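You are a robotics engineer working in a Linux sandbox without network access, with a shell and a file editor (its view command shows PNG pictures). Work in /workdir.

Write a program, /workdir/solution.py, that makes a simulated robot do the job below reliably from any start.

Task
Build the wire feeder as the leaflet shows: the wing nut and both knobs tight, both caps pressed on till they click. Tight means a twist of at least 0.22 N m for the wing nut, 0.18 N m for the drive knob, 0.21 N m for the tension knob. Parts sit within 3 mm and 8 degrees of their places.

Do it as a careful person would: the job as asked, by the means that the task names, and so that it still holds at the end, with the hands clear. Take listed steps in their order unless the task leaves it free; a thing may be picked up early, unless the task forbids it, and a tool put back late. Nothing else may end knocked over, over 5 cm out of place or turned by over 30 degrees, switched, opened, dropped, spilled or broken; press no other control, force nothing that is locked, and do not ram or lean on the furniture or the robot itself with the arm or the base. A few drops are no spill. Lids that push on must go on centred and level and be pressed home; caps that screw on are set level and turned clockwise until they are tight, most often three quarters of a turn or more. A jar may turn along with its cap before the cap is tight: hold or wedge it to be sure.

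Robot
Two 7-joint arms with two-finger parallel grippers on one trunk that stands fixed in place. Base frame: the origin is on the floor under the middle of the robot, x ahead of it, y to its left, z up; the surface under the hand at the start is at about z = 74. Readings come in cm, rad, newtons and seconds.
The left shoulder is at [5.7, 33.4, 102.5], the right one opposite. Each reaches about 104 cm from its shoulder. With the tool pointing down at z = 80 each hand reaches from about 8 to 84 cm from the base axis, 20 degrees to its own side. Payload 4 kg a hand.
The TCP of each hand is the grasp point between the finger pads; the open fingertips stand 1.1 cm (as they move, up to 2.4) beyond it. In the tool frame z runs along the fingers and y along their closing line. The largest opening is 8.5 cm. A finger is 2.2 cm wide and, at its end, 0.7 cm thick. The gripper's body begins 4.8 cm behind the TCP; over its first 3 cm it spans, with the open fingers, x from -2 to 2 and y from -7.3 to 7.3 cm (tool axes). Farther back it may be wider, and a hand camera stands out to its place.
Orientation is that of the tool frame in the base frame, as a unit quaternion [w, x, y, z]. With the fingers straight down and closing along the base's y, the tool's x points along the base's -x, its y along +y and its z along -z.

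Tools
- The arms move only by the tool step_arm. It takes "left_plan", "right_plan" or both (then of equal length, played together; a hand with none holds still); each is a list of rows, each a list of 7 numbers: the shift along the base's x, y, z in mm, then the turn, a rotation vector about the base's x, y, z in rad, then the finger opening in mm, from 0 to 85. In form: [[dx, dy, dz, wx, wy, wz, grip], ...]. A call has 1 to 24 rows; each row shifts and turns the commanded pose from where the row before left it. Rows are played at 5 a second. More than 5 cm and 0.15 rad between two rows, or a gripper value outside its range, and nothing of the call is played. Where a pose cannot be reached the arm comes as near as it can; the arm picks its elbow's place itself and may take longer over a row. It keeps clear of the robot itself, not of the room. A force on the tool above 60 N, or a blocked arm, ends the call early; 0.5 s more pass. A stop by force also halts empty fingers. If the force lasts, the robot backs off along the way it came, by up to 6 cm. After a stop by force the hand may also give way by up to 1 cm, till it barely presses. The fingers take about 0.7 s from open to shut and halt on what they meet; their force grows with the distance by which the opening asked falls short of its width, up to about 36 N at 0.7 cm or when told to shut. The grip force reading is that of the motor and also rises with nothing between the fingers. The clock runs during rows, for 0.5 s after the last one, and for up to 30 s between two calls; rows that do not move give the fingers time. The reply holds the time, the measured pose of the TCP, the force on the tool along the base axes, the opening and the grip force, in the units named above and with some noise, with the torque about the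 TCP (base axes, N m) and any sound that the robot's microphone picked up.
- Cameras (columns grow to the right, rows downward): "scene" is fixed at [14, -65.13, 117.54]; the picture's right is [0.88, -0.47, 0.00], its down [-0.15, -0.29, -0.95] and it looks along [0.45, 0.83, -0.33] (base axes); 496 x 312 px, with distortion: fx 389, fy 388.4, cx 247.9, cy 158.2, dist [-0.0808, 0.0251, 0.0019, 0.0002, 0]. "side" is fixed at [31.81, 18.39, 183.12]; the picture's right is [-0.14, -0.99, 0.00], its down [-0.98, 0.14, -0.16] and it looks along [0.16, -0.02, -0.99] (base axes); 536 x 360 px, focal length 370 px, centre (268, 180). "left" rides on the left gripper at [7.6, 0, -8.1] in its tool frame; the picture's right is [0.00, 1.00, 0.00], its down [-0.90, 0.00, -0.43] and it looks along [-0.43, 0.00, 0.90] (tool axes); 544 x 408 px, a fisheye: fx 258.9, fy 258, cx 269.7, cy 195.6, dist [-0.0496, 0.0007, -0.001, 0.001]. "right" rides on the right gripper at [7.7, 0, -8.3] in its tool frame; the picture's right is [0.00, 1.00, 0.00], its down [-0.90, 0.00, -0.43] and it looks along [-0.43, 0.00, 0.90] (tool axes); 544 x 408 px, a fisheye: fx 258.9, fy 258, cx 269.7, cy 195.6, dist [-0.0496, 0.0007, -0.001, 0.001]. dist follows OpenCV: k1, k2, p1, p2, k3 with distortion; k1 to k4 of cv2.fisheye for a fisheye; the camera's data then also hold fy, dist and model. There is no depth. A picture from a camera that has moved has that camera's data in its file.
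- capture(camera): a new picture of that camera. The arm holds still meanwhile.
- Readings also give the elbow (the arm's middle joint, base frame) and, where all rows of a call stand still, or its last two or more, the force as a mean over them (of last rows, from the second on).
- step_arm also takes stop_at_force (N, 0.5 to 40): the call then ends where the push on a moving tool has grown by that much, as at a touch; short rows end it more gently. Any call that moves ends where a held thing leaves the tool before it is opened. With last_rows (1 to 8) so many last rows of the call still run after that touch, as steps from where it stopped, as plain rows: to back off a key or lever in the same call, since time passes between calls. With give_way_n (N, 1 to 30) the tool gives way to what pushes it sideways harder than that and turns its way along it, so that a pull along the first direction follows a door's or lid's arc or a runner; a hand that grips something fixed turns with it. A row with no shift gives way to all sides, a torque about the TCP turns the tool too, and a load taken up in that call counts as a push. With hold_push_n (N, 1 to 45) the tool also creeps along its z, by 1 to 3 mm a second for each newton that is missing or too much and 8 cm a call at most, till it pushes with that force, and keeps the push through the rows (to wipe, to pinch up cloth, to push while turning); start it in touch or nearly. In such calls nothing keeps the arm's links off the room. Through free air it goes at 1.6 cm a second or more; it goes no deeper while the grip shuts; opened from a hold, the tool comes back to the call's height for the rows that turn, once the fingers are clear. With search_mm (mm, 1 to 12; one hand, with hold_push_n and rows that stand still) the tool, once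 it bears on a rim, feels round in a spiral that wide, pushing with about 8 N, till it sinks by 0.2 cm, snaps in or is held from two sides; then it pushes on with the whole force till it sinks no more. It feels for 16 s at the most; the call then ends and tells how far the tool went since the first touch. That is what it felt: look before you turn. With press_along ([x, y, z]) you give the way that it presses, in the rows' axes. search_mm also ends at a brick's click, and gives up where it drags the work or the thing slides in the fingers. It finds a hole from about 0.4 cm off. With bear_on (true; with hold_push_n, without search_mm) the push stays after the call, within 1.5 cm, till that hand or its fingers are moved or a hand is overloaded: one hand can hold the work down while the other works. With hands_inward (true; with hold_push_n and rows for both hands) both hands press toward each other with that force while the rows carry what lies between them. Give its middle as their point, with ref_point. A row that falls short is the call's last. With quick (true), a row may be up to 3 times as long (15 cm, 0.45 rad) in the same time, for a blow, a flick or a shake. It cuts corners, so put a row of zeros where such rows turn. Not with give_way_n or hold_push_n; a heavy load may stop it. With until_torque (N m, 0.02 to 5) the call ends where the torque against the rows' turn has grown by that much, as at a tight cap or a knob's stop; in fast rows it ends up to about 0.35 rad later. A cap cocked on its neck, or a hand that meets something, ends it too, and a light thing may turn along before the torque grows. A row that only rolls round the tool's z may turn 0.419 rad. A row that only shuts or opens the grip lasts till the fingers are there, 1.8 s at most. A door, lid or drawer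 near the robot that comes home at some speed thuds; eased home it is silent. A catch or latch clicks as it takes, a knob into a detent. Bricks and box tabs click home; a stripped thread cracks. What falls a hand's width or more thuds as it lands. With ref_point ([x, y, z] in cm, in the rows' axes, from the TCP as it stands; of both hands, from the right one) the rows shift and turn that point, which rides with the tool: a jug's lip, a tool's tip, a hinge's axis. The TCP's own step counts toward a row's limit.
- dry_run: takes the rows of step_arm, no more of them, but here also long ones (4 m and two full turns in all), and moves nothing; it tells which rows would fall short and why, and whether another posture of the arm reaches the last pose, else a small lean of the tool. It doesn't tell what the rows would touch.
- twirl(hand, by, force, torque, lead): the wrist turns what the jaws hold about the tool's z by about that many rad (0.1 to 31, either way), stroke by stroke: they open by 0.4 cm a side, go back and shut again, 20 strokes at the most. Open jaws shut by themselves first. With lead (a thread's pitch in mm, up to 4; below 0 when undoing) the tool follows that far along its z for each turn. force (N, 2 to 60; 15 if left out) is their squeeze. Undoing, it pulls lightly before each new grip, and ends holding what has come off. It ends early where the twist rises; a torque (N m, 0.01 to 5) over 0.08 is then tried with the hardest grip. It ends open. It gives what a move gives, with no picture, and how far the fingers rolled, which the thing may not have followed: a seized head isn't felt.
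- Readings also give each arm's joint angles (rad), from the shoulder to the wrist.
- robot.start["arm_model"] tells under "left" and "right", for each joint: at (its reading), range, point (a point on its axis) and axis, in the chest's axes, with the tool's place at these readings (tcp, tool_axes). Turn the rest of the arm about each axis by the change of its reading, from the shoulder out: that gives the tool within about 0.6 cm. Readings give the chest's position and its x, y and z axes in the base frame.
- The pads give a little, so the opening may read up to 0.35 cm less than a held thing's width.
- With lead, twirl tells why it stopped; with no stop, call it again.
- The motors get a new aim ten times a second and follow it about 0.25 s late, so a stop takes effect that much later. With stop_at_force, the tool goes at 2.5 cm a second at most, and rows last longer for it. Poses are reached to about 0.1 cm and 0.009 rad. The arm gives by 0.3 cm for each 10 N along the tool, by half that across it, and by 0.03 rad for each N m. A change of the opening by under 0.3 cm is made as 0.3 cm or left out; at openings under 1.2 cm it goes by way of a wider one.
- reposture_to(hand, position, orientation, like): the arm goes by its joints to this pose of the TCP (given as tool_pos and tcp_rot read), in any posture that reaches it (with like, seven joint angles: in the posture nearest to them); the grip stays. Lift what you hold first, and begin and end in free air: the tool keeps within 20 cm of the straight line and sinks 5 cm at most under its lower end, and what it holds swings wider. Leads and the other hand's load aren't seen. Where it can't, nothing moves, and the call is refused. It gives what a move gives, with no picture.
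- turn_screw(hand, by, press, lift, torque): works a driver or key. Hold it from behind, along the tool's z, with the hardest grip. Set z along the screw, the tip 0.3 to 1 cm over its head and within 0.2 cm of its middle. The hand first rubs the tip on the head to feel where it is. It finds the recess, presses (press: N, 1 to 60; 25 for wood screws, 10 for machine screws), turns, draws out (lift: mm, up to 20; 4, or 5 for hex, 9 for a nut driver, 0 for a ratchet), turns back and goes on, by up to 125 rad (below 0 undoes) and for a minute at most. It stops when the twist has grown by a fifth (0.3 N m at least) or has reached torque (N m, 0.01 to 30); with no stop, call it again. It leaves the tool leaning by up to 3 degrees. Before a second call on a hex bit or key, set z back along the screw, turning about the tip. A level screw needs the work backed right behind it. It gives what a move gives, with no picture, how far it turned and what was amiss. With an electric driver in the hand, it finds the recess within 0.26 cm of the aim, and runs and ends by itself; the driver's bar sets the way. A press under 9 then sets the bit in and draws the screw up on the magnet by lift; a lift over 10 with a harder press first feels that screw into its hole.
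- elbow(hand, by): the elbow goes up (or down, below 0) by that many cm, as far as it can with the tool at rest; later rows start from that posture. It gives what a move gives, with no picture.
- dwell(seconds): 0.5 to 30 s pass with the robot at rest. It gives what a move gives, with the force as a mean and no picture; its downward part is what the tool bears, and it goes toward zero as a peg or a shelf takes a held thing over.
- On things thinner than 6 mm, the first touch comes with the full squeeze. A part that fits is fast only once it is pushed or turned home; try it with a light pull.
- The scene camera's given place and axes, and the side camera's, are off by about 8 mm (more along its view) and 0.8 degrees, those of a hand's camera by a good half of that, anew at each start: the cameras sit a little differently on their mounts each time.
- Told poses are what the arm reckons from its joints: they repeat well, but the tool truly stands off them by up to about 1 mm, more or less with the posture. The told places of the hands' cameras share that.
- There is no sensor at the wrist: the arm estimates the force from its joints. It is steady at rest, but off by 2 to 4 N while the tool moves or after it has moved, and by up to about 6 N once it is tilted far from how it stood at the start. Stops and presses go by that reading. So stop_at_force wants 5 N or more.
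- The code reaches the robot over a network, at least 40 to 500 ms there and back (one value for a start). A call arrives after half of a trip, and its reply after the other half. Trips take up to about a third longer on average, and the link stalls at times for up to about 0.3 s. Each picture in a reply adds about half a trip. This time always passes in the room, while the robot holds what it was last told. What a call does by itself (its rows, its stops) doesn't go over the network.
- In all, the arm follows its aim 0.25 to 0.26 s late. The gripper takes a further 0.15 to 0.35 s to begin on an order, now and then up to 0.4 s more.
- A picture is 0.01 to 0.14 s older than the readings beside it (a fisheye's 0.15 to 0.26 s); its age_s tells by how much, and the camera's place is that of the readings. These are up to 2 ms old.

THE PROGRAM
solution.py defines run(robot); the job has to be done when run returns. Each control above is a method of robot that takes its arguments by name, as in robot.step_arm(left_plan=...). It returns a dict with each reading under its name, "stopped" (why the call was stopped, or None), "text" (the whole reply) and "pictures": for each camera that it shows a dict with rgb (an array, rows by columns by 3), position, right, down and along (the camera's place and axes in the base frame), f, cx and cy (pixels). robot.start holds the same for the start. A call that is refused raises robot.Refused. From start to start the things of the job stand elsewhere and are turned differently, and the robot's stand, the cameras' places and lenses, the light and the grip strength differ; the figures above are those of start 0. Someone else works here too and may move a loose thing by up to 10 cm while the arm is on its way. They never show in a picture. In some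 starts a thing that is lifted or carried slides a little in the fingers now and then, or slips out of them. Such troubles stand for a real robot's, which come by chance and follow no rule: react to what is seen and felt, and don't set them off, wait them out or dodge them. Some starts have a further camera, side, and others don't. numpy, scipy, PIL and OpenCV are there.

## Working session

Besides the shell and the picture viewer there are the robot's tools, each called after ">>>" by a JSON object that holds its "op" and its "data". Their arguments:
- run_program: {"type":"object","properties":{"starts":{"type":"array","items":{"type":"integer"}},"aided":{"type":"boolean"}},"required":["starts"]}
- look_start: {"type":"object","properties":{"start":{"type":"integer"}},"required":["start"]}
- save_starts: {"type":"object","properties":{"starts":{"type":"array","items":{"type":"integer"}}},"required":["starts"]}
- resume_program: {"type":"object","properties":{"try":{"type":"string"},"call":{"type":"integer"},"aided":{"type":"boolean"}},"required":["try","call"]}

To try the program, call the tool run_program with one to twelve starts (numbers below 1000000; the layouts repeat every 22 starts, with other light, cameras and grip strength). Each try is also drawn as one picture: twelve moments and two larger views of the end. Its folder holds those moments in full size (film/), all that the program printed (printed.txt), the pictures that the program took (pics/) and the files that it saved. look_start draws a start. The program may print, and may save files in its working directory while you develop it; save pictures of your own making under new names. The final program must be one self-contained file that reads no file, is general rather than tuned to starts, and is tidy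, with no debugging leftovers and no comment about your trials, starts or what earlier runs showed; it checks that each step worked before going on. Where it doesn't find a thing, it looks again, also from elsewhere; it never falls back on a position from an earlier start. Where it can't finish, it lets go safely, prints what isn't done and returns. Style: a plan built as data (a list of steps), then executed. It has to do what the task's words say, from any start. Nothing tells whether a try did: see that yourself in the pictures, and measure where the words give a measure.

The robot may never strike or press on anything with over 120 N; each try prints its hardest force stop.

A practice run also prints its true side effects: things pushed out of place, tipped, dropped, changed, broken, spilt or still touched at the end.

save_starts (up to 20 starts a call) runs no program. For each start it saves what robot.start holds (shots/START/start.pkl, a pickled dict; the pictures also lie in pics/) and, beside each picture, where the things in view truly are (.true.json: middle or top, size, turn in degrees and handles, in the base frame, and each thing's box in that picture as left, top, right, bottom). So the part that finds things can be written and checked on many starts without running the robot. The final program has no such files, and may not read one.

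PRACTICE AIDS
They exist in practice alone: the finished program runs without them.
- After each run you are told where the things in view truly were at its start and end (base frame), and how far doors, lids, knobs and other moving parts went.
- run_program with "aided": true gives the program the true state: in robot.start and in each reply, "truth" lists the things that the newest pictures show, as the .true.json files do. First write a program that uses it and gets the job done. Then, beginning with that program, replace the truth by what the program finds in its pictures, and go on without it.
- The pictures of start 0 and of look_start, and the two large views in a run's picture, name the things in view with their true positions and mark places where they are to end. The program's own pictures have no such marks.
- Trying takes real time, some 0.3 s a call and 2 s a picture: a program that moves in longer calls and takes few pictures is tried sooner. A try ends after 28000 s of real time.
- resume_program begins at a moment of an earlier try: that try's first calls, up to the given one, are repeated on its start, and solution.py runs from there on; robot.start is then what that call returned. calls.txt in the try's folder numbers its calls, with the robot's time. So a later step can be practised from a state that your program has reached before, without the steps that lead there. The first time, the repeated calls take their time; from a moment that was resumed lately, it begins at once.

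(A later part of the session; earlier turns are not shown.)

>>> {"op": "run_program", "data": {"starts": [220,221,222,223,224,225,226,227,228,229,230,231], "aided": true}}

```text
start 220: the program ran to its end; ended at 1476 s after 844 calls; force stops 0; side effects: none; picture: runs/038_start220/film.png
truly, at the start (base frame, cm): brake disc middle [40.3, 30.3, 74.5], turned -179.0 degrees; small wire spool middle [56.2, 44.1, 76.9], turned -16.0 degrees; spool washer middle [69.3, 25.9, 74.5], turned -46.0 degrees; brake spring middle [46.9, 13.7, 75.0], turned 3.0 degrees; inlet guide middle [67.0, -16.9, 75.3], turned -168.0 degrees; outlet guide middle [48.8, -5.3, 75.3], turned -91.0 degrees; shaft spacer middle [44.7, 5.2, 74.5], turned 1.0 degrees; drive roll middle [52.6, -12.9, 74.6], turned 166.0 degrees; pressure arm middle [75.1, 13.4, 75.5], turned 118.0 degrees; pressure roller middle [63.0, -10.1, 74.6], turned 114.0 degrees; wing nut middle [66.9, 37.9, 74.8], turned 132.0 degrees; drive knob middle [69.9, -10.5, 75.4], turned 75.0 degrees; roller cap middle [71.2, 1.2, 74.7], turned -7.0 degrees; pivot cap middle [34.8, -2.1, 74.8], turned -73.0 degrees; tension knob middle [78.2, -13.6, 75.5], turned 135.0 degrees; magnet middle [53.7, 57.0, 75.7], turned -90.0 degrees
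truly, at the end (base frame, cm): brake disc middle [56.9, 21.5, 79.3], turned -154.0 degrees; small wire spool middle [57.0, 21.5, 82.7], turned -37.0 degrees; spool washer middle [57.0, 21.5, 86.1], turned -72.0 degrees; brake spring middle [56.9, 21.5, 87.6], turned -41.0 degrees; inlet guide middle [57.0, 11.9, 80.1], turned -90.0 degrees; outlet guide middle [57.0, 1.9, 80.1], turned -90.0 degrees; shaft spacer middle [55.4, 7.0, 79.3], turned -17.0 degrees; drive roll middle [55.4, 7.0, 80.4], turned 176.0 degrees; pressure arm middle [60.2, 6.8, 80.3], turned -90.0 degrees; pressure roller middle [58.6, 6.9, 80.4], turned 39.0 degrees; wing nut middle [57.0, 21.5, 89.6], turned 90.0 degrees; drive knob middle [55.4, 7.0, 82.4], turned 16.0 degrees; roller cap middle [58.6, 7.0, 81.8], turned 8.0 degrees; pivot cap middle [61.8, 11.2, 80.6], turned -58.0 degrees; tension knob middle [61.8, 2.5, 81.3], turned 105.0 degrees; magnet middle [47.5, 57.0, 75.7], turned -90.0 degrees

start 221: the program ran to its end; ended at 1526 s after 989 calls; force stops 0; side effects: none; picture: runs/038_start221/film.png
truly, at the start (base frame, cm): brake disc middle [41.9, 21.1, 74.5], turned -82.0 degrees; small wire spool middle [47.1, 37.3, 76.9], turned 94.0 degrees; spool washer middle [65.7, 34.5, 74.5], turned 71.0 degrees; brake spring middle [73.5, 26.1, 75.0], turned 54.0 degrees; inlet guide middle [51.5, -8.5, 75.3], turned -65.0 degrees; outlet guide middle [60.7, -8.9, 75.3], turned -53.0 degrees; shaft spacer middle [68.6, -7.7, 74.5], turned 46.0 degrees; drive roll middle [69.7, 14.7, 74.6], turned -80.0 degrees; pressure arm middle [77.5, -20.0, 75.5], turned 3.0 degrees; pressure roller middle [39.7, -5.0, 74.6], turned 17.0 degrees; wing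 nut middle [45.6, 9.9, 74.8], turned -156.0 degrees; drive knob middle [41.8, 0.6, 75.4], turned -66.0 degrees; roller cap middle [45.2, -14.8, 74.7], turned 12.0 degrees; pivot cap middle [71.4, 2.5, 74.8], turned 114.0 degrees; tension knob middle [66.4, -13.1, 75.5], turned 163.0 degrees; feeder base middle [57.0, 14.0, 82.0], turned -90.0 degrees
truly, at the end (base frame, cm): brake disc middle [57.0, 21.6, 79.3], turned -56.0 degrees; small wire spool middle [57.0, 21.6, 82.7], turned 72.0 degrees; spool washer middle [57.0, 21.5, 86.1], turned 60.0 degrees; brake spring middle [56.9, 21.7, 87.6], turned 58.0 degrees; inlet guide middle [57.0, 11.9, 80.1], turned -90.0 degrees; outlet guide middle [57.0, 1.9, 80.1], turned -90.0 degrees; shaft spacer middle [55.5, 7.0, 79.3], turned 58.0 degrees; drive roll middle [55.5, 7.0, 80.4], turned 176.0 degrees; pressure arm middle [60.3, 6.8, 80.3], turned -90.0 degrees; pressure roller middle [58.6, 6.9, 80.4], turned 47.0 degrees; wing nut middle [57.0, 21.5, 89.6], turned 94.0 degrees; drive knob middle [55.5, 7.0, 82.4], turned -120.0 degrees; roller cap middle [58.6, 7.0, 81.8], turned 72.0 degrees; pivot cap middle [61.8, 11.2, 80.6], turned 115.0 degrees; tension knob middle [61.8, 2.5, 81.3], turned 127.0 degrees; short tube middle [54.3, -29.3, 75.2], turned 0.0 degrees

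start 222: the program ran to its end; ended at 1787 s after 1104 calls; force stops 0; side effects: none; picture: runs/038_start222/film.png
truly, at the start (base frame, cm): brake disc middle [75.0, 30.0, 74.5], turned -166.0 degrees; small wire spool middle [49.9, 39.0, 76.9], turned 59.0 degrees; spool washer middle [74.4, 13.9, 74.5], turned -37.0 degrees; brake spring middle [68.0, 35.3, 75.0], turned 58.0 degrees; inlet guide middle [45.2, 4.4, 75.3], turned 118.0 degrees; outlet guide middle [59.3, -15.5, 75.3], turned -4.0 degrees; shaft spacer middle [44.7, -12.7, 74.5], turned 170.0 degrees; drive roll middle [74.3, -13.5, 74.6], turned 38.0 degrees; pressure arm middle [77.8, -0.6, 75.5], turned -21.0 degrees; pressure roller middle [73.9, 7.4, 74.6], turned 122.0 degrees; wing nut middle [43.5, 14.1, 74.8], turned -170.0 degrees; drive knob middle [60.9, -8.3, 75.4], turned 103.0 degrees; roller cap middle [69.4, -17.8, 74.7], turned 54.0 degrees; pivot cap middle [81.0, 14.6, 74.8], turned -39.0 degrees; tension knob middle [50.4, -3.4, 75.5], turned -77.0 degrees; short tube middle [59.3, -23.7, 75.2], turned 0.0 degrees
truly, at the end (base frame, cm): brake disc middle [62.0, 21.4, 79.3], turned -171.0 degrees; small wire spool middle [62.0, 21.5, 82.7], turned 37.0 degrees; spool washer middle [62.0, 21.5, 86.1], turned -67.0 degrees; brake spring middle [61.8, 21.6, 87.5], turned 65.0 degrees; inlet guide middle [62.0, 11.9, 80.1], turned -90.0 degrees; outlet guide middle [61.9, 1.9, 80.1], turned -90.0 degrees; shaft spacer middle [60.4, 7.1, 79.3], turned 151.0 degrees; drive roll middle [60.4, 7.0, 80.4], turned 86.0 degrees; pressure arm middle [65.2, 6.9, 80.3], turned -90.0 degrees; pressure roller middle [63.5, 7.0, 80.4], turned -73.0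 degrees; wing nut middle [62.0, 21.5, 89.6], turned -119.0 degrees; drive knob middle [60.4, 7.0, 82.4], turned 27.0 degrees; roller cap middle [63.6, 7.0, 81.8], turned 25.0 degrees; pivot cap middle [66.8, 11.2, 80.6], turned -54.0 degrees; tension knob middle [66.8, 2.5, 81.3], turned -137.0 degrees; magnet middle [52.5, 57.0, 75.7], turned -90.0 degrees

start 223: the program ran to its end; ended at 1757 s after 968 calls; force stops 0; side effects: none; picture: runs/038_start223/film.png
truly, at the start (base frame, cm): brake disc middle [57.1, 22.5, 74.5], turned 131.0 degrees; small wire spool middle [41.3, 10.0, 76.9], turned -36.0 degrees; spool washer middle [62.3, 15.1, 74.5], turned -116.0 degrees; brake spring middle [75.4, 14.5, 75.0], turned 55.0 degrees; inlet guide middle [46.5, -31.2, 75.3], turned 141.0 degrees; outlet guide middle [35.9, -15.5, 75.3], turned 67.0 degrees; shaft spacer middle [42.0, -8.2, 74.5], turned -165.0 degrees; drive roll middle [42.6, -21.9, 74.6], turned -99.0 degrees; pressure arm middle [87.6, -35.3, 75.5], turned 51.0 degrees; pressure roller middle [53.6, -25.7, 74.6], turned 145.0 degrees; wing nut middle [62.3, -29.0, 74.8], turned -31.0 degrees; drive knob middle [73.8, -4.2, 75.4], turned -85.0 degrees; roller cap middle [70.4, 0.0, 74.7], turned 169.0 degrees; pivot cap middle [68.1, -23.5, 74.8], turned 88.0 degrees; tension knob middle [76.0, -17.4, 75.5], turned -21.0 degrees; feeder base middle [57.0, -6.0, 82.0], turned -90.0 degrees
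truly, at the end (base frame, cm): brake disc middle [57.0, 1.5, 79.3], turned 129.0 degrees; small wire spool middle [57.0, 1.6, 82.7], turned -37.0 degrees; spool washer middle [57.0, 1.6, 86.1], turned -128.0 degrees; brake spring middle [57.0, 1.7, 87.6], turned 62.0 degrees; inlet guide middle [57.0, -8.1, 80.1], turned -91.0 degrees; outlet guide middle [57.0, -18.0, 80.1], turned -90.0 degrees; shaft spacer middle [55.4, -13.0, 79.3], turned -154.0 degrees; drive roll middle [55.4, -13.0, 80.4], turned -94.0 degrees; pressure arm middle [60.3, -13.1, 80.3], turned -90.0 degrees; pressure roller middle [58.6, -13.0, 80.4], turned 86.0 degrees; wing nut middle [57.0, 1.5, 89.6], turned -102.0 degrees; drive knob middle [55.4, -13.0, 82.4], turned -148.0 degrees; roller cap middle [58.6, -13.0, 81.8], turned 154.0 degrees; pivot cap middle [61.8, -8.8, 80.6], turned 71.0 degrees; tension knob middle [61.8, -17.5, 81.3], turned -52.0 degrees; magnet middle [47.5, 37.0, 75.7], turned -90.0 degrees
the fingers did not find the spool
the drive knob has shifted in the fingers

start 224: the program ran to its end; ended at 1516 s after 888 calls; force stops 0; side effects: none; picture: runs/038_start224/film.png
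truly, at the start (base frame, cm): brake disc middle [83.9, 44.4, 74.5], turned 148.0 degrees; small wire spool middle [58.5, 40.2, 76.9], turned -67.0 degrees; spool washer middle [71.2, 35.9, 74.5], turned 108.0 degrees; brake spring middle [78.4, 22.7, 75.0], turned 40.0 degrees; inlet guide middle [39.9, -17.4, 75.3], turned -17.0 degrees; outlet guide middle [75.4, -15.1, 75.3], turned -19.0 degrees; shaft spacer middle [69.5, 22.5, 74.5], turned -31.0 degrees; drive roll middle [64.0, -9.1, 74.6], turned -30.0 degrees; pressure arm middle [69.7, 8.8, 75.5], turned -93.0 degrees; pressure roller middle [63.9, -20.4, 74.6], turned -171.0 degrees; wing nut middle [72.8, -0.7, 74.8], turned -85.0 degrees; drive knob middle [63.1, -3.5, 75.4], turned 117.0 degrees; roller cap middle [68.8, 29.6, 74.7], turned 92.0 degrees; pivot cap middle [46.4, -3.9, 74.8], turned -132.0 degrees; tension knob middle [44.2, 5.0, 75.5], turned 109.0 degrees; feeder base middle [57.0, 14.0, 82.0], turned -90.0 degrees
truly, at the end (base frame, cm): brake disc middle [57.0, 21.5, 79.3], turned 84.0 degrees; small wire spool middle [57.0, 21.5, 82.7], turned -88.0 degrees; spool washer middle [57.0, 21.5, 86.1], turned 96.0 degrees; brake spring middle [57.0, 21.3, 87.6], turned -4.0 degrees; inlet guide middle [57.0, 11.9, 80.1], turned -90.0 degrees; outlet guide middle [57.0, 1.9, 80.1], turned -90.0 degrees; shaft spacer middle [55.4, 7.0, 79.3], turned -49.0 degrees; drive roll middle [55.5, 7.0, 80.4], turned -4.0 degrees; pressure arm middle [60.3, 6.8, 80.3], turned -90.0 degrees; pressure roller middle [58.6, 7.0, 80.4], turned 114.0 degrees; wing nut middle [57.0, 21.5, 89.6], turned 81.0 degrees; drive knob middle [55.5, 7.0, 82.4], turned 69.0 degrees; roller cap middle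 [58.6, 7.0, 81.8], turned 136.0 degrees; pivot cap middle [61.8, 11.2, 80.7], turned -116.0 degrees; tension knob middle [61.8, 2.5, 81.3], turned 66.0 degrees; magnet middle [47.5, 57.0, 75.7], turned -90.0 degrees

start 225: the program ran to its end; ended at 1539 s after 883 calls; force stops 0; side effects: none; picture: runs/038_start225/film.png
truly, at the start (base frame, cm): brake disc middle [72.7, 24.5, 74.5], turned -165.0 degrees; small wire spool middle [42.9, 30.5, 76.9], turned 96.0 degrees; spool washer middle [58.7, 30.2, 74.5], turned -42.0 degrees; brake spring middle [75.2, 36.1, 75.0], turned -27.0 degrees; inlet guide middle [57.5, -12.5, 75.3], turned -38.0 degrees; outlet guide middle [50.0, -15.3, 75.3], turned -40.0 degrees; shaft spacer middle [73.1, -8.6, 74.5], turned 94.0 degrees; drive roll middle [55.3, -20.8, 74.6], turned 176.0 degrees; pressure arm middle [74.1, 9.9, 75.5], turned 65.0 degrees; pressure roller middle [41.8, -15.3, 74.6], turned 76.0 degrees; wing nut middle [67.7, 31.1, 74.8], turned 26.0 degrees; drive knob middle [44.3, 12.7, 75.4], turned -20.0 degrees; roller cap middle [68.4, -6.7, 74.7], turned 78.0 degrees; pivot cap middle [63.3, -13.1, 74.8], turned 31.0 degrees; tension knob middle [79.6, -20.8, 75.5], turned 33.0 degrees; short tube middle [54.3, -28.7, 75.2], turned 0.0 degrees
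truly, at the end (base frame, cm): brake disc middle [56.9, 16.6, 79.3], turned 147.0 degrees; small wire spool middle [57.0, 16.6, 82.7], turned 74.0 degrees; spool washer middle [56.9, 16.6, 86.1], turned -50.0 degrees; brake spring middle [56.8, 16.7, 87.6], turned -22.0 degrees; inlet guide middle [57.0, 7.0, 80.1], turned -90.0 degrees; outlet guide middle [57.0, -3.1, 80.1], turned -90.0 degrees; shaft spacer middle [55.4, 2.0, 79.3], turned 121.0 degrees; drive roll middle [55.4, 2.0, 80.4], turned 176.0 degrees; pressure arm middle [60.2, 1.9, 80.3], turned -90.0 degrees; pressure roller middle [58.5, 2.1, 80.4], turned 46.0 degrees; wing nut middle [57.0, 16.5, 89.6], turned 96.0 degrees; drive knob middle [55.4, 2.0, 82.4], turned -79.0 degrees; roller cap middle [58.6, 2.1, 81.8], turned 78.0 degrees; pivot cap middle [61.8, 6.2, 80.7], turned 16.0 degrees; tension knob middle [61.8, -2.5, 81.3], turned 11.0 degrees; short tube middle [54.3, -34.3, 75.2], turned 0.0 degrees

start 226: the program ran to its end; ended at 2086 s after 1044 calls; force stops 0; side effects: none; picture: runs/038_start226/film.png
truly, at the start (base frame, cm): brake disc middle [54.3, 35.7, 74.5], turned 113.0 degrees; small wire spool middle [61.0, 25.4, 76.9], turned -82.0 degrees; spool washer middle [74.3, 21.3, 74.5], turned -31.0 degrees; brake spring middle [73.8, 30.2, 75.0], turned 51.0 degrees; inlet guide middle [41.8, 0.2, 75.3], turned -144.0 degrees; outlet guide middle [61.0, -26.9, 75.3], turned 109.0 degrees; shaft spacer middle [74.8, -9.1, 74.5], turned 8.0 degrees; drive roll middle [82.3, -27.2, 74.6], turned 15.0 degrees; pressure arm middle [73.9, 4.2, 75.5], turned -51.0 degrees; pressure roller middle [45.5, -27.3, 74.6], turned -105.0 degrees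; wing nut middle [51.5, 26.3, 74.8], turned -164.0 degrees; drive knob middle [45.8, 11.3, 75.4], turned -111.0 degrees; roller cap middle [50.7, -22.1, 74.7], turned -152.0 degrees; pivot cap middle [65.8, -22.0, 74.8], turned 66.0 degrees; tension knob middle [70.4, -28.1, 75.5], turned -44.0 degrees; feeder base middle [57.0, 4.0, 82.0], turned -90.0 degrees
truly, at the end (base frame, cm): brake disc middle [57.0, 11.5, 79.3], turned 34.0 degrees; small wire spool middle [57.0, 11.4, 82.7], turned -104.0 degrees; spool washer middle [57.0, 11.5, 86.1], turned -43.0 degrees; brake spring middle [57.0, 11.6, 87.6], turned 53.0 degrees; inlet guide middle [56.9, 1.8, 80.1], turned -91.0 degrees; outlet guide middle [56.8, -8.2, 80.1], turned -91.0 degrees; shaft spacer middle [55.3, -3.1, 79.3], turned 65.0 degrees; drive roll middle [55.3, -3.1, 80.4], turned 85.0 degrees; pressure arm middle [60.1, -3.3, 80.3], turned -90.0 degrees; pressure roller middle [58.4, -3.2, 80.4], turned -135.0 degrees; wing nut middle [57.0, 11.4, 89.6], turned -95.0 degrees; drive knob middle [55.3, -3.1, 82.4], turned 170.0 degrees; roller cap middle [58.5, -3.1, 81.9], turned 177.0 degrees; pivot cap middle [61.7, 1.1, 80.6], turned 51.0 degrees; tension knob middle [61.6, -7.6, 81.3], turned 3.0 degrees; magnet middle [47.5, 47.0, 75.7], turned -90.0 degrees
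the wing nut slipped out of the fingers
the fingers did not find the outlet guide
the pressure arm slipped out of the fingers
the tension knob does not show on its pin

start 227: the program ran to its end; ended at 1429 s after 801 calls; force stops 0; side effects: none; picture: runs/038_start227/film.png
truly, at the start (base frame, cm): brake disc middle [72.5, 20.4, 74.5], turned -172.0 degrees; small wire spool middle [61.2, 27.2, 76.9], turned 22.0 degrees; spool washer middle [43.3, 33.6, 74.5], turned 157.0 degrees; brake spring middle [72.6, 29.9, 75.0], turned 26.0 degrees; inlet guide middle [72.1, -15.4, 75.3], turned 164.0 degrees; outlet guide middle [53.6, -21.1, 75.3], turned -132.0 degrees; shaft spacer middle [61.7, -28.1, 74.5], turned -152.0 degrees; drive roll middle [35.7, -16.6, 74.6], turned -167.0 degrees; pressure arm middle [73.1, -1.1, 75.5], turned -140.0 degrees; pressure roller middle [40.3, -2.3, 74.6], turned -157.0 degrees; wing nut middle [77.7, 7.8, 74.8], turned 10.0 degrees; drive knob middle [71.6, -28.6, 75.4], turned 147.0 degrees; roller cap middle [69.6, -23.5, 74.7], turned -19.0 degrees; pivot cap middle [63.4, -14.8, 74.8], turned 16.0 degrees; tension knob middle [71.4, 11.9, 75.5], turned -109.0 degrees; short tube middle [54.3, -33.7, 75.2], turned 0.0 degrees
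truly, at the end (base frame, cm): brake disc middle [57.0, 11.6, 79.3], turned 138.0 degrees; small wire spool middle [57.1, 11.5, 82.7], turned 0.0 degrees; spool washer middle [57.0, 11.5, 86.1], turned 145.0 degrees; brake spring middle [57.0, 11.5, 87.6], turned 28.0 degrees; inlet guide middle [57.0, 1.9, 80.1], turned -90.0 degrees; outlet guide middle [57.0, -8.1, 80.1], turned -90.0 degrees; shaft spacer middle [55.4, -3.0, 79.3], turned -169.0 degrees; drive roll middle [55.5, -3.0, 80.4], turned -94.0 degrees; pressure arm middle [60.3, -3.1, 80.3], turned -90.0 degrees; pressure roller middle [58.6, -3.0, 80.4], turned 173.0 degrees; wing nut middle [57.0, 11.5, 89.6], turned 89.0 degrees; drive knob middle [55.5, -3.0, 82.4], turned 82.0 degrees; roller cap middle [58.6, -3.0, 81.9], turned -49.0 degrees; pivot cap middle [61.8, 1.2, 80.6], turned -15.0 degrees; tension knob middle [61.8, -7.5, 81.3], turned -166.0 degrees; magnet middle [47.5, 47.0, 75.7], turned -90.0 degrees

start 228: the program ran to its end; ended at 389 s after 227 calls; force stops 0; side effects: none; picture: runs/038_start228/film.png
truly, at the start (base frame, cm): brake disc middle [68.5, 27.2, 74.5], turned -26.0 degrees; small wire spool middle [44.7, 27.1, 76.9], turned -58.0 degrees; spool washer middle [69.2, 35.1, 74.5], turned -103.0 degrees; brake spring middle [54.4, 30.0, 75.0], turned -22.0 degrees; inlet guide middle [50.4, -18.8, 75.3], turned -95.0 degrees; outlet guide middle [67.3, -30.9, 75.3], turned -103.0 degrees; shaft spacer middle [69.5, 12.3, 74.5], turned -15.0 degrees; drive roll middle [55.4, -29.0, 74.6], turned 111.0 degrees; pressure arm middle [71.6, -4.0, 75.5], turned 60.0 degrees; pressure roller middle [66.5, -15.5, 74.6], turned -146.0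 degrees; wing nut middle [67.5, 18.6, 74.8], turned -78.0 degrees; drive knob middle [46.7, -13.5, 75.4], turned -77.0 degrees; roller cap middle [46.0, -20.5, 74.7], turned -127.0 degrees; pivot cap middle [80.5, -25.4, 74.8], turned -147.0 degrees; tension knob middle [78.7, -16.5, 75.5], turned 4.0 degrees; magnet middle [47.5, 47.0, 75.7], turned -90.0 degrees
truly, at the end (base frame, cm): brake disc middle [68.5, 27.2, 74.5], turned -26.0 degrees; small wire spool middle [44.7, 27.1, 76.9], turned -58.0 degrees; spool washer middle [69.2, 35.1, 74.5], turned -103.0 degrees; brake spring middle [54.4, 30.0, 75.0], turned -22.0 degrees; inlet guide middle [50.4, -18.8, 75.3], turned -95.0 degrees; outlet guide middle [67.3, -30.9, 75.3], turned -103.0 degrees; shaft spacer middle [69.5, 12.3, 74.5], turned -15.0 degrees; drive roll middle [55.4, -29.0, 74.6], turned 111.0 degrees; pressure arm middle [71.6, -4.0, 75.5], turned 60.0 degrees; pressure roller middle [66.5, -15.5, 74.6], turned -146.0 degrees; wing nut middle [67.5, 18.6, 74.8], turned -78.0 degrees; drive knob middle [46.7, -13.5, 75.4], turned -77.0 degrees; roller cap middle [46.0, -20.5, 74.7], turned -127.0 degrees; pivot cap middle [80.5, -25.4, 74.8], turned -147.0 degrees; tension knob middle [78.7, -16.5, 75.5], turned 4.0 degrees; magnet middle [47.5, 47.0, 75.7], turned -90.0 degrees
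the left hand did not get to its place
the left hand did not get to its place
the left hand did not get to its place
the left hand did not get to its place
the left hand did not get to its place
the left hand did not get to its place
the left hand did not get to its place
the left hand did not get to its place
the left hand did not get to its place
the left hand did not get to its place
Not done: brake disc, spool, spool washer, brake spring, wing nut, inlet guide, outlet guide, shaft spacer, drive roll, drive knob, pressure arm, pressure roller, pivot cap, roller cap, tension knob
the left hand did not get to its place
the left hand did not get to its place

start 229: the program ran to its end; ended at 1485 s after 865 calls; force stops 0; side effects: none; picture: runs/038_start229/film.png
truly, at the start (base frame, cm): brake disc middle [73.3, 29.4, 74.5], turned -53.0 degrees; small wire spool middle [57.6, 25.1, 76.9], turned 98.0 degrees; spool washer middle [35.8, 11.2, 74.5], turned -100.0 degrees; brake spring middle [38.2, -5.0, 75.0], turned 147.0 degrees; inlet guide middle [79.1, -21.4, 75.3], turned -39.0 degrees; outlet guide middle [75.9, -12.4, 75.3], turned 176.0 degrees; shaft spacer middle [72.9, -23.8, 74.5], turned -54.0 degrees; drive roll middle [67.6, -24.8, 74.6], turned -49.0 degrees; pressure arm middle [72.7, -6.1, 75.5], turned -5.0 degrees; pressure roller middle [44.8, -23.6, 74.6], turned -66.0 degrees; wing nut middle [69.7, 4.7, 74.8], turned -164.0 degrees; drive knob middle [69.7, -35.2, 75.4], turned -126.0 degrees; roller cap middle [79.2, 10.8, 74.7], turned 147.0 degrees; pivot cap middle [55.3, -25.9, 74.8], turned 143.0 degrees; tension knob middle [60.4, -28.9, 75.5], turned 103.0 degrees; short tube middle [54.3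, -38.7, 75.2], turned 0.0 degrees
truly, at the end (base frame, cm): brake disc middle [57.0, 6.6, 79.3], turned -117.0 degrees; small wire spool middle [57.0, 6.6, 82.7], turned 76.0 degrees; spool washer middle [57.0, 6.6, 86.1], turned -113.0 degrees; brake spring middle [56.9, 6.7, 87.5], turned 148.0 degrees; inlet guide middle [57.0, -3.1, 80.1], turned -90.0 degrees; outlet guide middle [57.0, -13.0, 80.1], turned -90.0 degrees; shaft spacer middle [55.5, -8.0, 79.3], turned -43.0 degrees; drive roll middle [55.5, -8.0, 80.4], turned -4.0 degrees; pressure arm middle [60.3, -8.1, 80.3], turned -90.0 degrees; pressure roller middle [58.6, -8.0, 80.4], turned -96.0 degrees; wing nut middle [57.0, 6.5, 89.6], turned 69.0 degrees; drive knob middle [55.5, -8.0, 82.4], turned 173.0 degrees; roller cap middle [58.6, -8.0, 81.8], turned 147.0 degrees; pivot cap middle [61.8, -3.8, 80.6], turned 143.0 degrees; tension knob middle [61.8, -12.5, 81.3], turned 66.0 degrees; magnet middle [47.5, 42.0, 75.7], turned -90.0 degrees

start 230: the program ran to its end; ended at 1639 s after 848 calls; force stops 0; side effects: none; picture: runs/038_start230/film.png
truly, at the start (base frame, cm): brake disc middle [66.5, 13.9, 74.5], turned -118.0 degrees; small wire spool middle [33.4, 16.0, 76.9], turned 144.0 degrees; spool washer middle [46.5, 22.1, 74.5], turned -14.0 degrees; brake spring middle [70.4, 20.7, 75.0], turned -82.0 degrees; inlet guide middle [61.1, -33.8, 75.3], turned -39.0 degrees; outlet guide middle [59.7, -29.2, 75.3], turned -14.0 degrees; shaft spacer middle [62.2, -23.7, 74.5], turned -79.0 degrees; drive roll middle [51.3, -27.4, 74.6], turned -171.0 degrees; pressure arm middle [69.1, -9.6, 75.5], turned -91.0 degrees; pressure roller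 middle [43.5, -34.8, 74.6], turned 14.0 degrees; wing nut middle [40.2, 3.1, 74.8], turned 5.0 degrees; drive knob middle [37.7, -7.4, 75.4], turned -13.0 degrees; roller cap middle [74.5, -11.9, 74.7], turned 2.0 degrees; pivot cap middle [72.4, -30.6, 74.8], turned -82.0 degrees; tension knob middle [73.9, -21.7, 75.5], turned -128.0 degrees; feeder base middle [57.0, -6.0, 82.0], turned -90.0 degrees
truly, at the end (base frame, cm): brake disc middle [57.0, 1.5, 79.3], turned -140.0 degrees; small wire spool middle [57.1, 1.6, 82.7], turned 121.0 degrees; spool washer middle [57.1, 1.6, 86.1], turned -28.0 degrees; brake spring middle [57.0, 1.5, 87.5], turned -81.0 degrees; inlet guide middle [57.0, -8.0, 80.1], turned -90.0 degrees; outlet guide middle [57.0, -18.1, 80.1], turned -90.0 degrees; shaft spacer middle [55.4, -13.0, 79.3], turned -111.0 degrees; drive roll middle [55.5, -13.0, 80.4], turned -94.0 degrees; pressure arm middle [60.3, -13.1, 80.3], turned -90.0 degrees; pressure roller middle [58.6, -13.0, 80.4], turned -15.0 degrees; wing nut middle [57.0, 1.5, 89.6], turned -108.0 degrees; drive knob middle [55.5, -13.0, 82.4], turned -74.0 degrees; roller cap middle [58.6, -13.0, 81.8], turned -28.0 degrees; pivot cap middle [61.8, -8.8, 80.6], turned -98.0 degrees; tension knob middle [61.8, -17.5, 81.3], turned -175.0 degrees; magnet middle [47.5, 37.0, 75.7], turned -90.0 degrees
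the fingers did not find the brake disc

start 231: the program ran to its end; ended at 1702 s after 948 calls; force stops 0; side effects: none; picture: runs/038_start231/film.png
truly, at the start (base frame, cm): brake disc middle [71.4, 13.6, 74.5], turned 72.0 degrees; small wire spool middle [44.5, 24.7, 76.9], turned -146.0 degrees; spool washer middle [76.8, 25.2, 74.5], turned 112.0 degrees; brake spring middle [42.3, 2.9, 75.0], turned -170.0 degrees; inlet guide middle [49.3, -23.3, 75.3], turned -21.0 degrees; outlet guide middle [40.5, -15.0, 75.3], turned -97.0 degrees; shaft spacer middle [45.7, -12.2, 74.5], turned -36.0 degrees; drive roll middle [58.1, -31.7, 74.6], turned 47.0 degrees; pressure arm middle [72.8, -20.9, 75.5], turned 151.0 degrees; pressure roller middle [64.8, -31.9, 74.6], turned -52.0 degrees; wing nut middle [68.8, -4.7, 74.8], turned 107.0 degrees; drive knob middle [74.2, 3.2, 75.4], turned -154.0 degrees; roller cap middle [41.0, -33.2, 74.7], turned -59.0 degrees; pivot cap middle [39.3, -27.7, 74.8], turned -140.0 degrees; tension knob middle [59.2, -21.7, 75.5], turned -39.0 degrees; feeder base middle [57.0, -1.0, 82.0], turned -90.0 degrees
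truly, at the end (base frame, cm): brake disc middle [57.1, 6.5, 79.3], turned 19.0 degrees; small wire spool middle [57.0, 6.5, 82.7], turned -172.0 degrees; spool washer middle [57.1, 6.5, 86.1], turned 106.0 degrees; brake spring middle [57.0, 6.7, 87.5], turned -169.0 degrees; inlet guide middle [57.0, -3.1, 80.1], turned -90.0 degrees; outlet guide middle [57.0, -13.1, 80.1], turned -90.0 degrees; shaft spacer middle [55.4, -8.0, 79.3], turned 7.0 degrees; drive roll middle [55.5, -8.0, 80.4], turned 86.0 degrees; pressure arm middle [60.3, -8.1, 80.3], turned -90.0 degrees; pressure roller middle [58.6, -8.0, 80.4], turned -127.0 degrees; wing nut middle [57.0, 6.5, 89.6], turned -112.0 degrees; drive knob middle [55.5, -8.0, 82.4], turned 124.0 degrees; roller cap middle [58.6, -8.0, 81.8], turned -88.0 degrees; pivot cap middle [61.8, -3.8, 80.6], turned -155.0 degrees; tension knob middle [61.8, -12.5, 81.3], turned -75.0 degrees; magnet middle [47.5, 42.0, 75.7], turned -90.0 degrees
```

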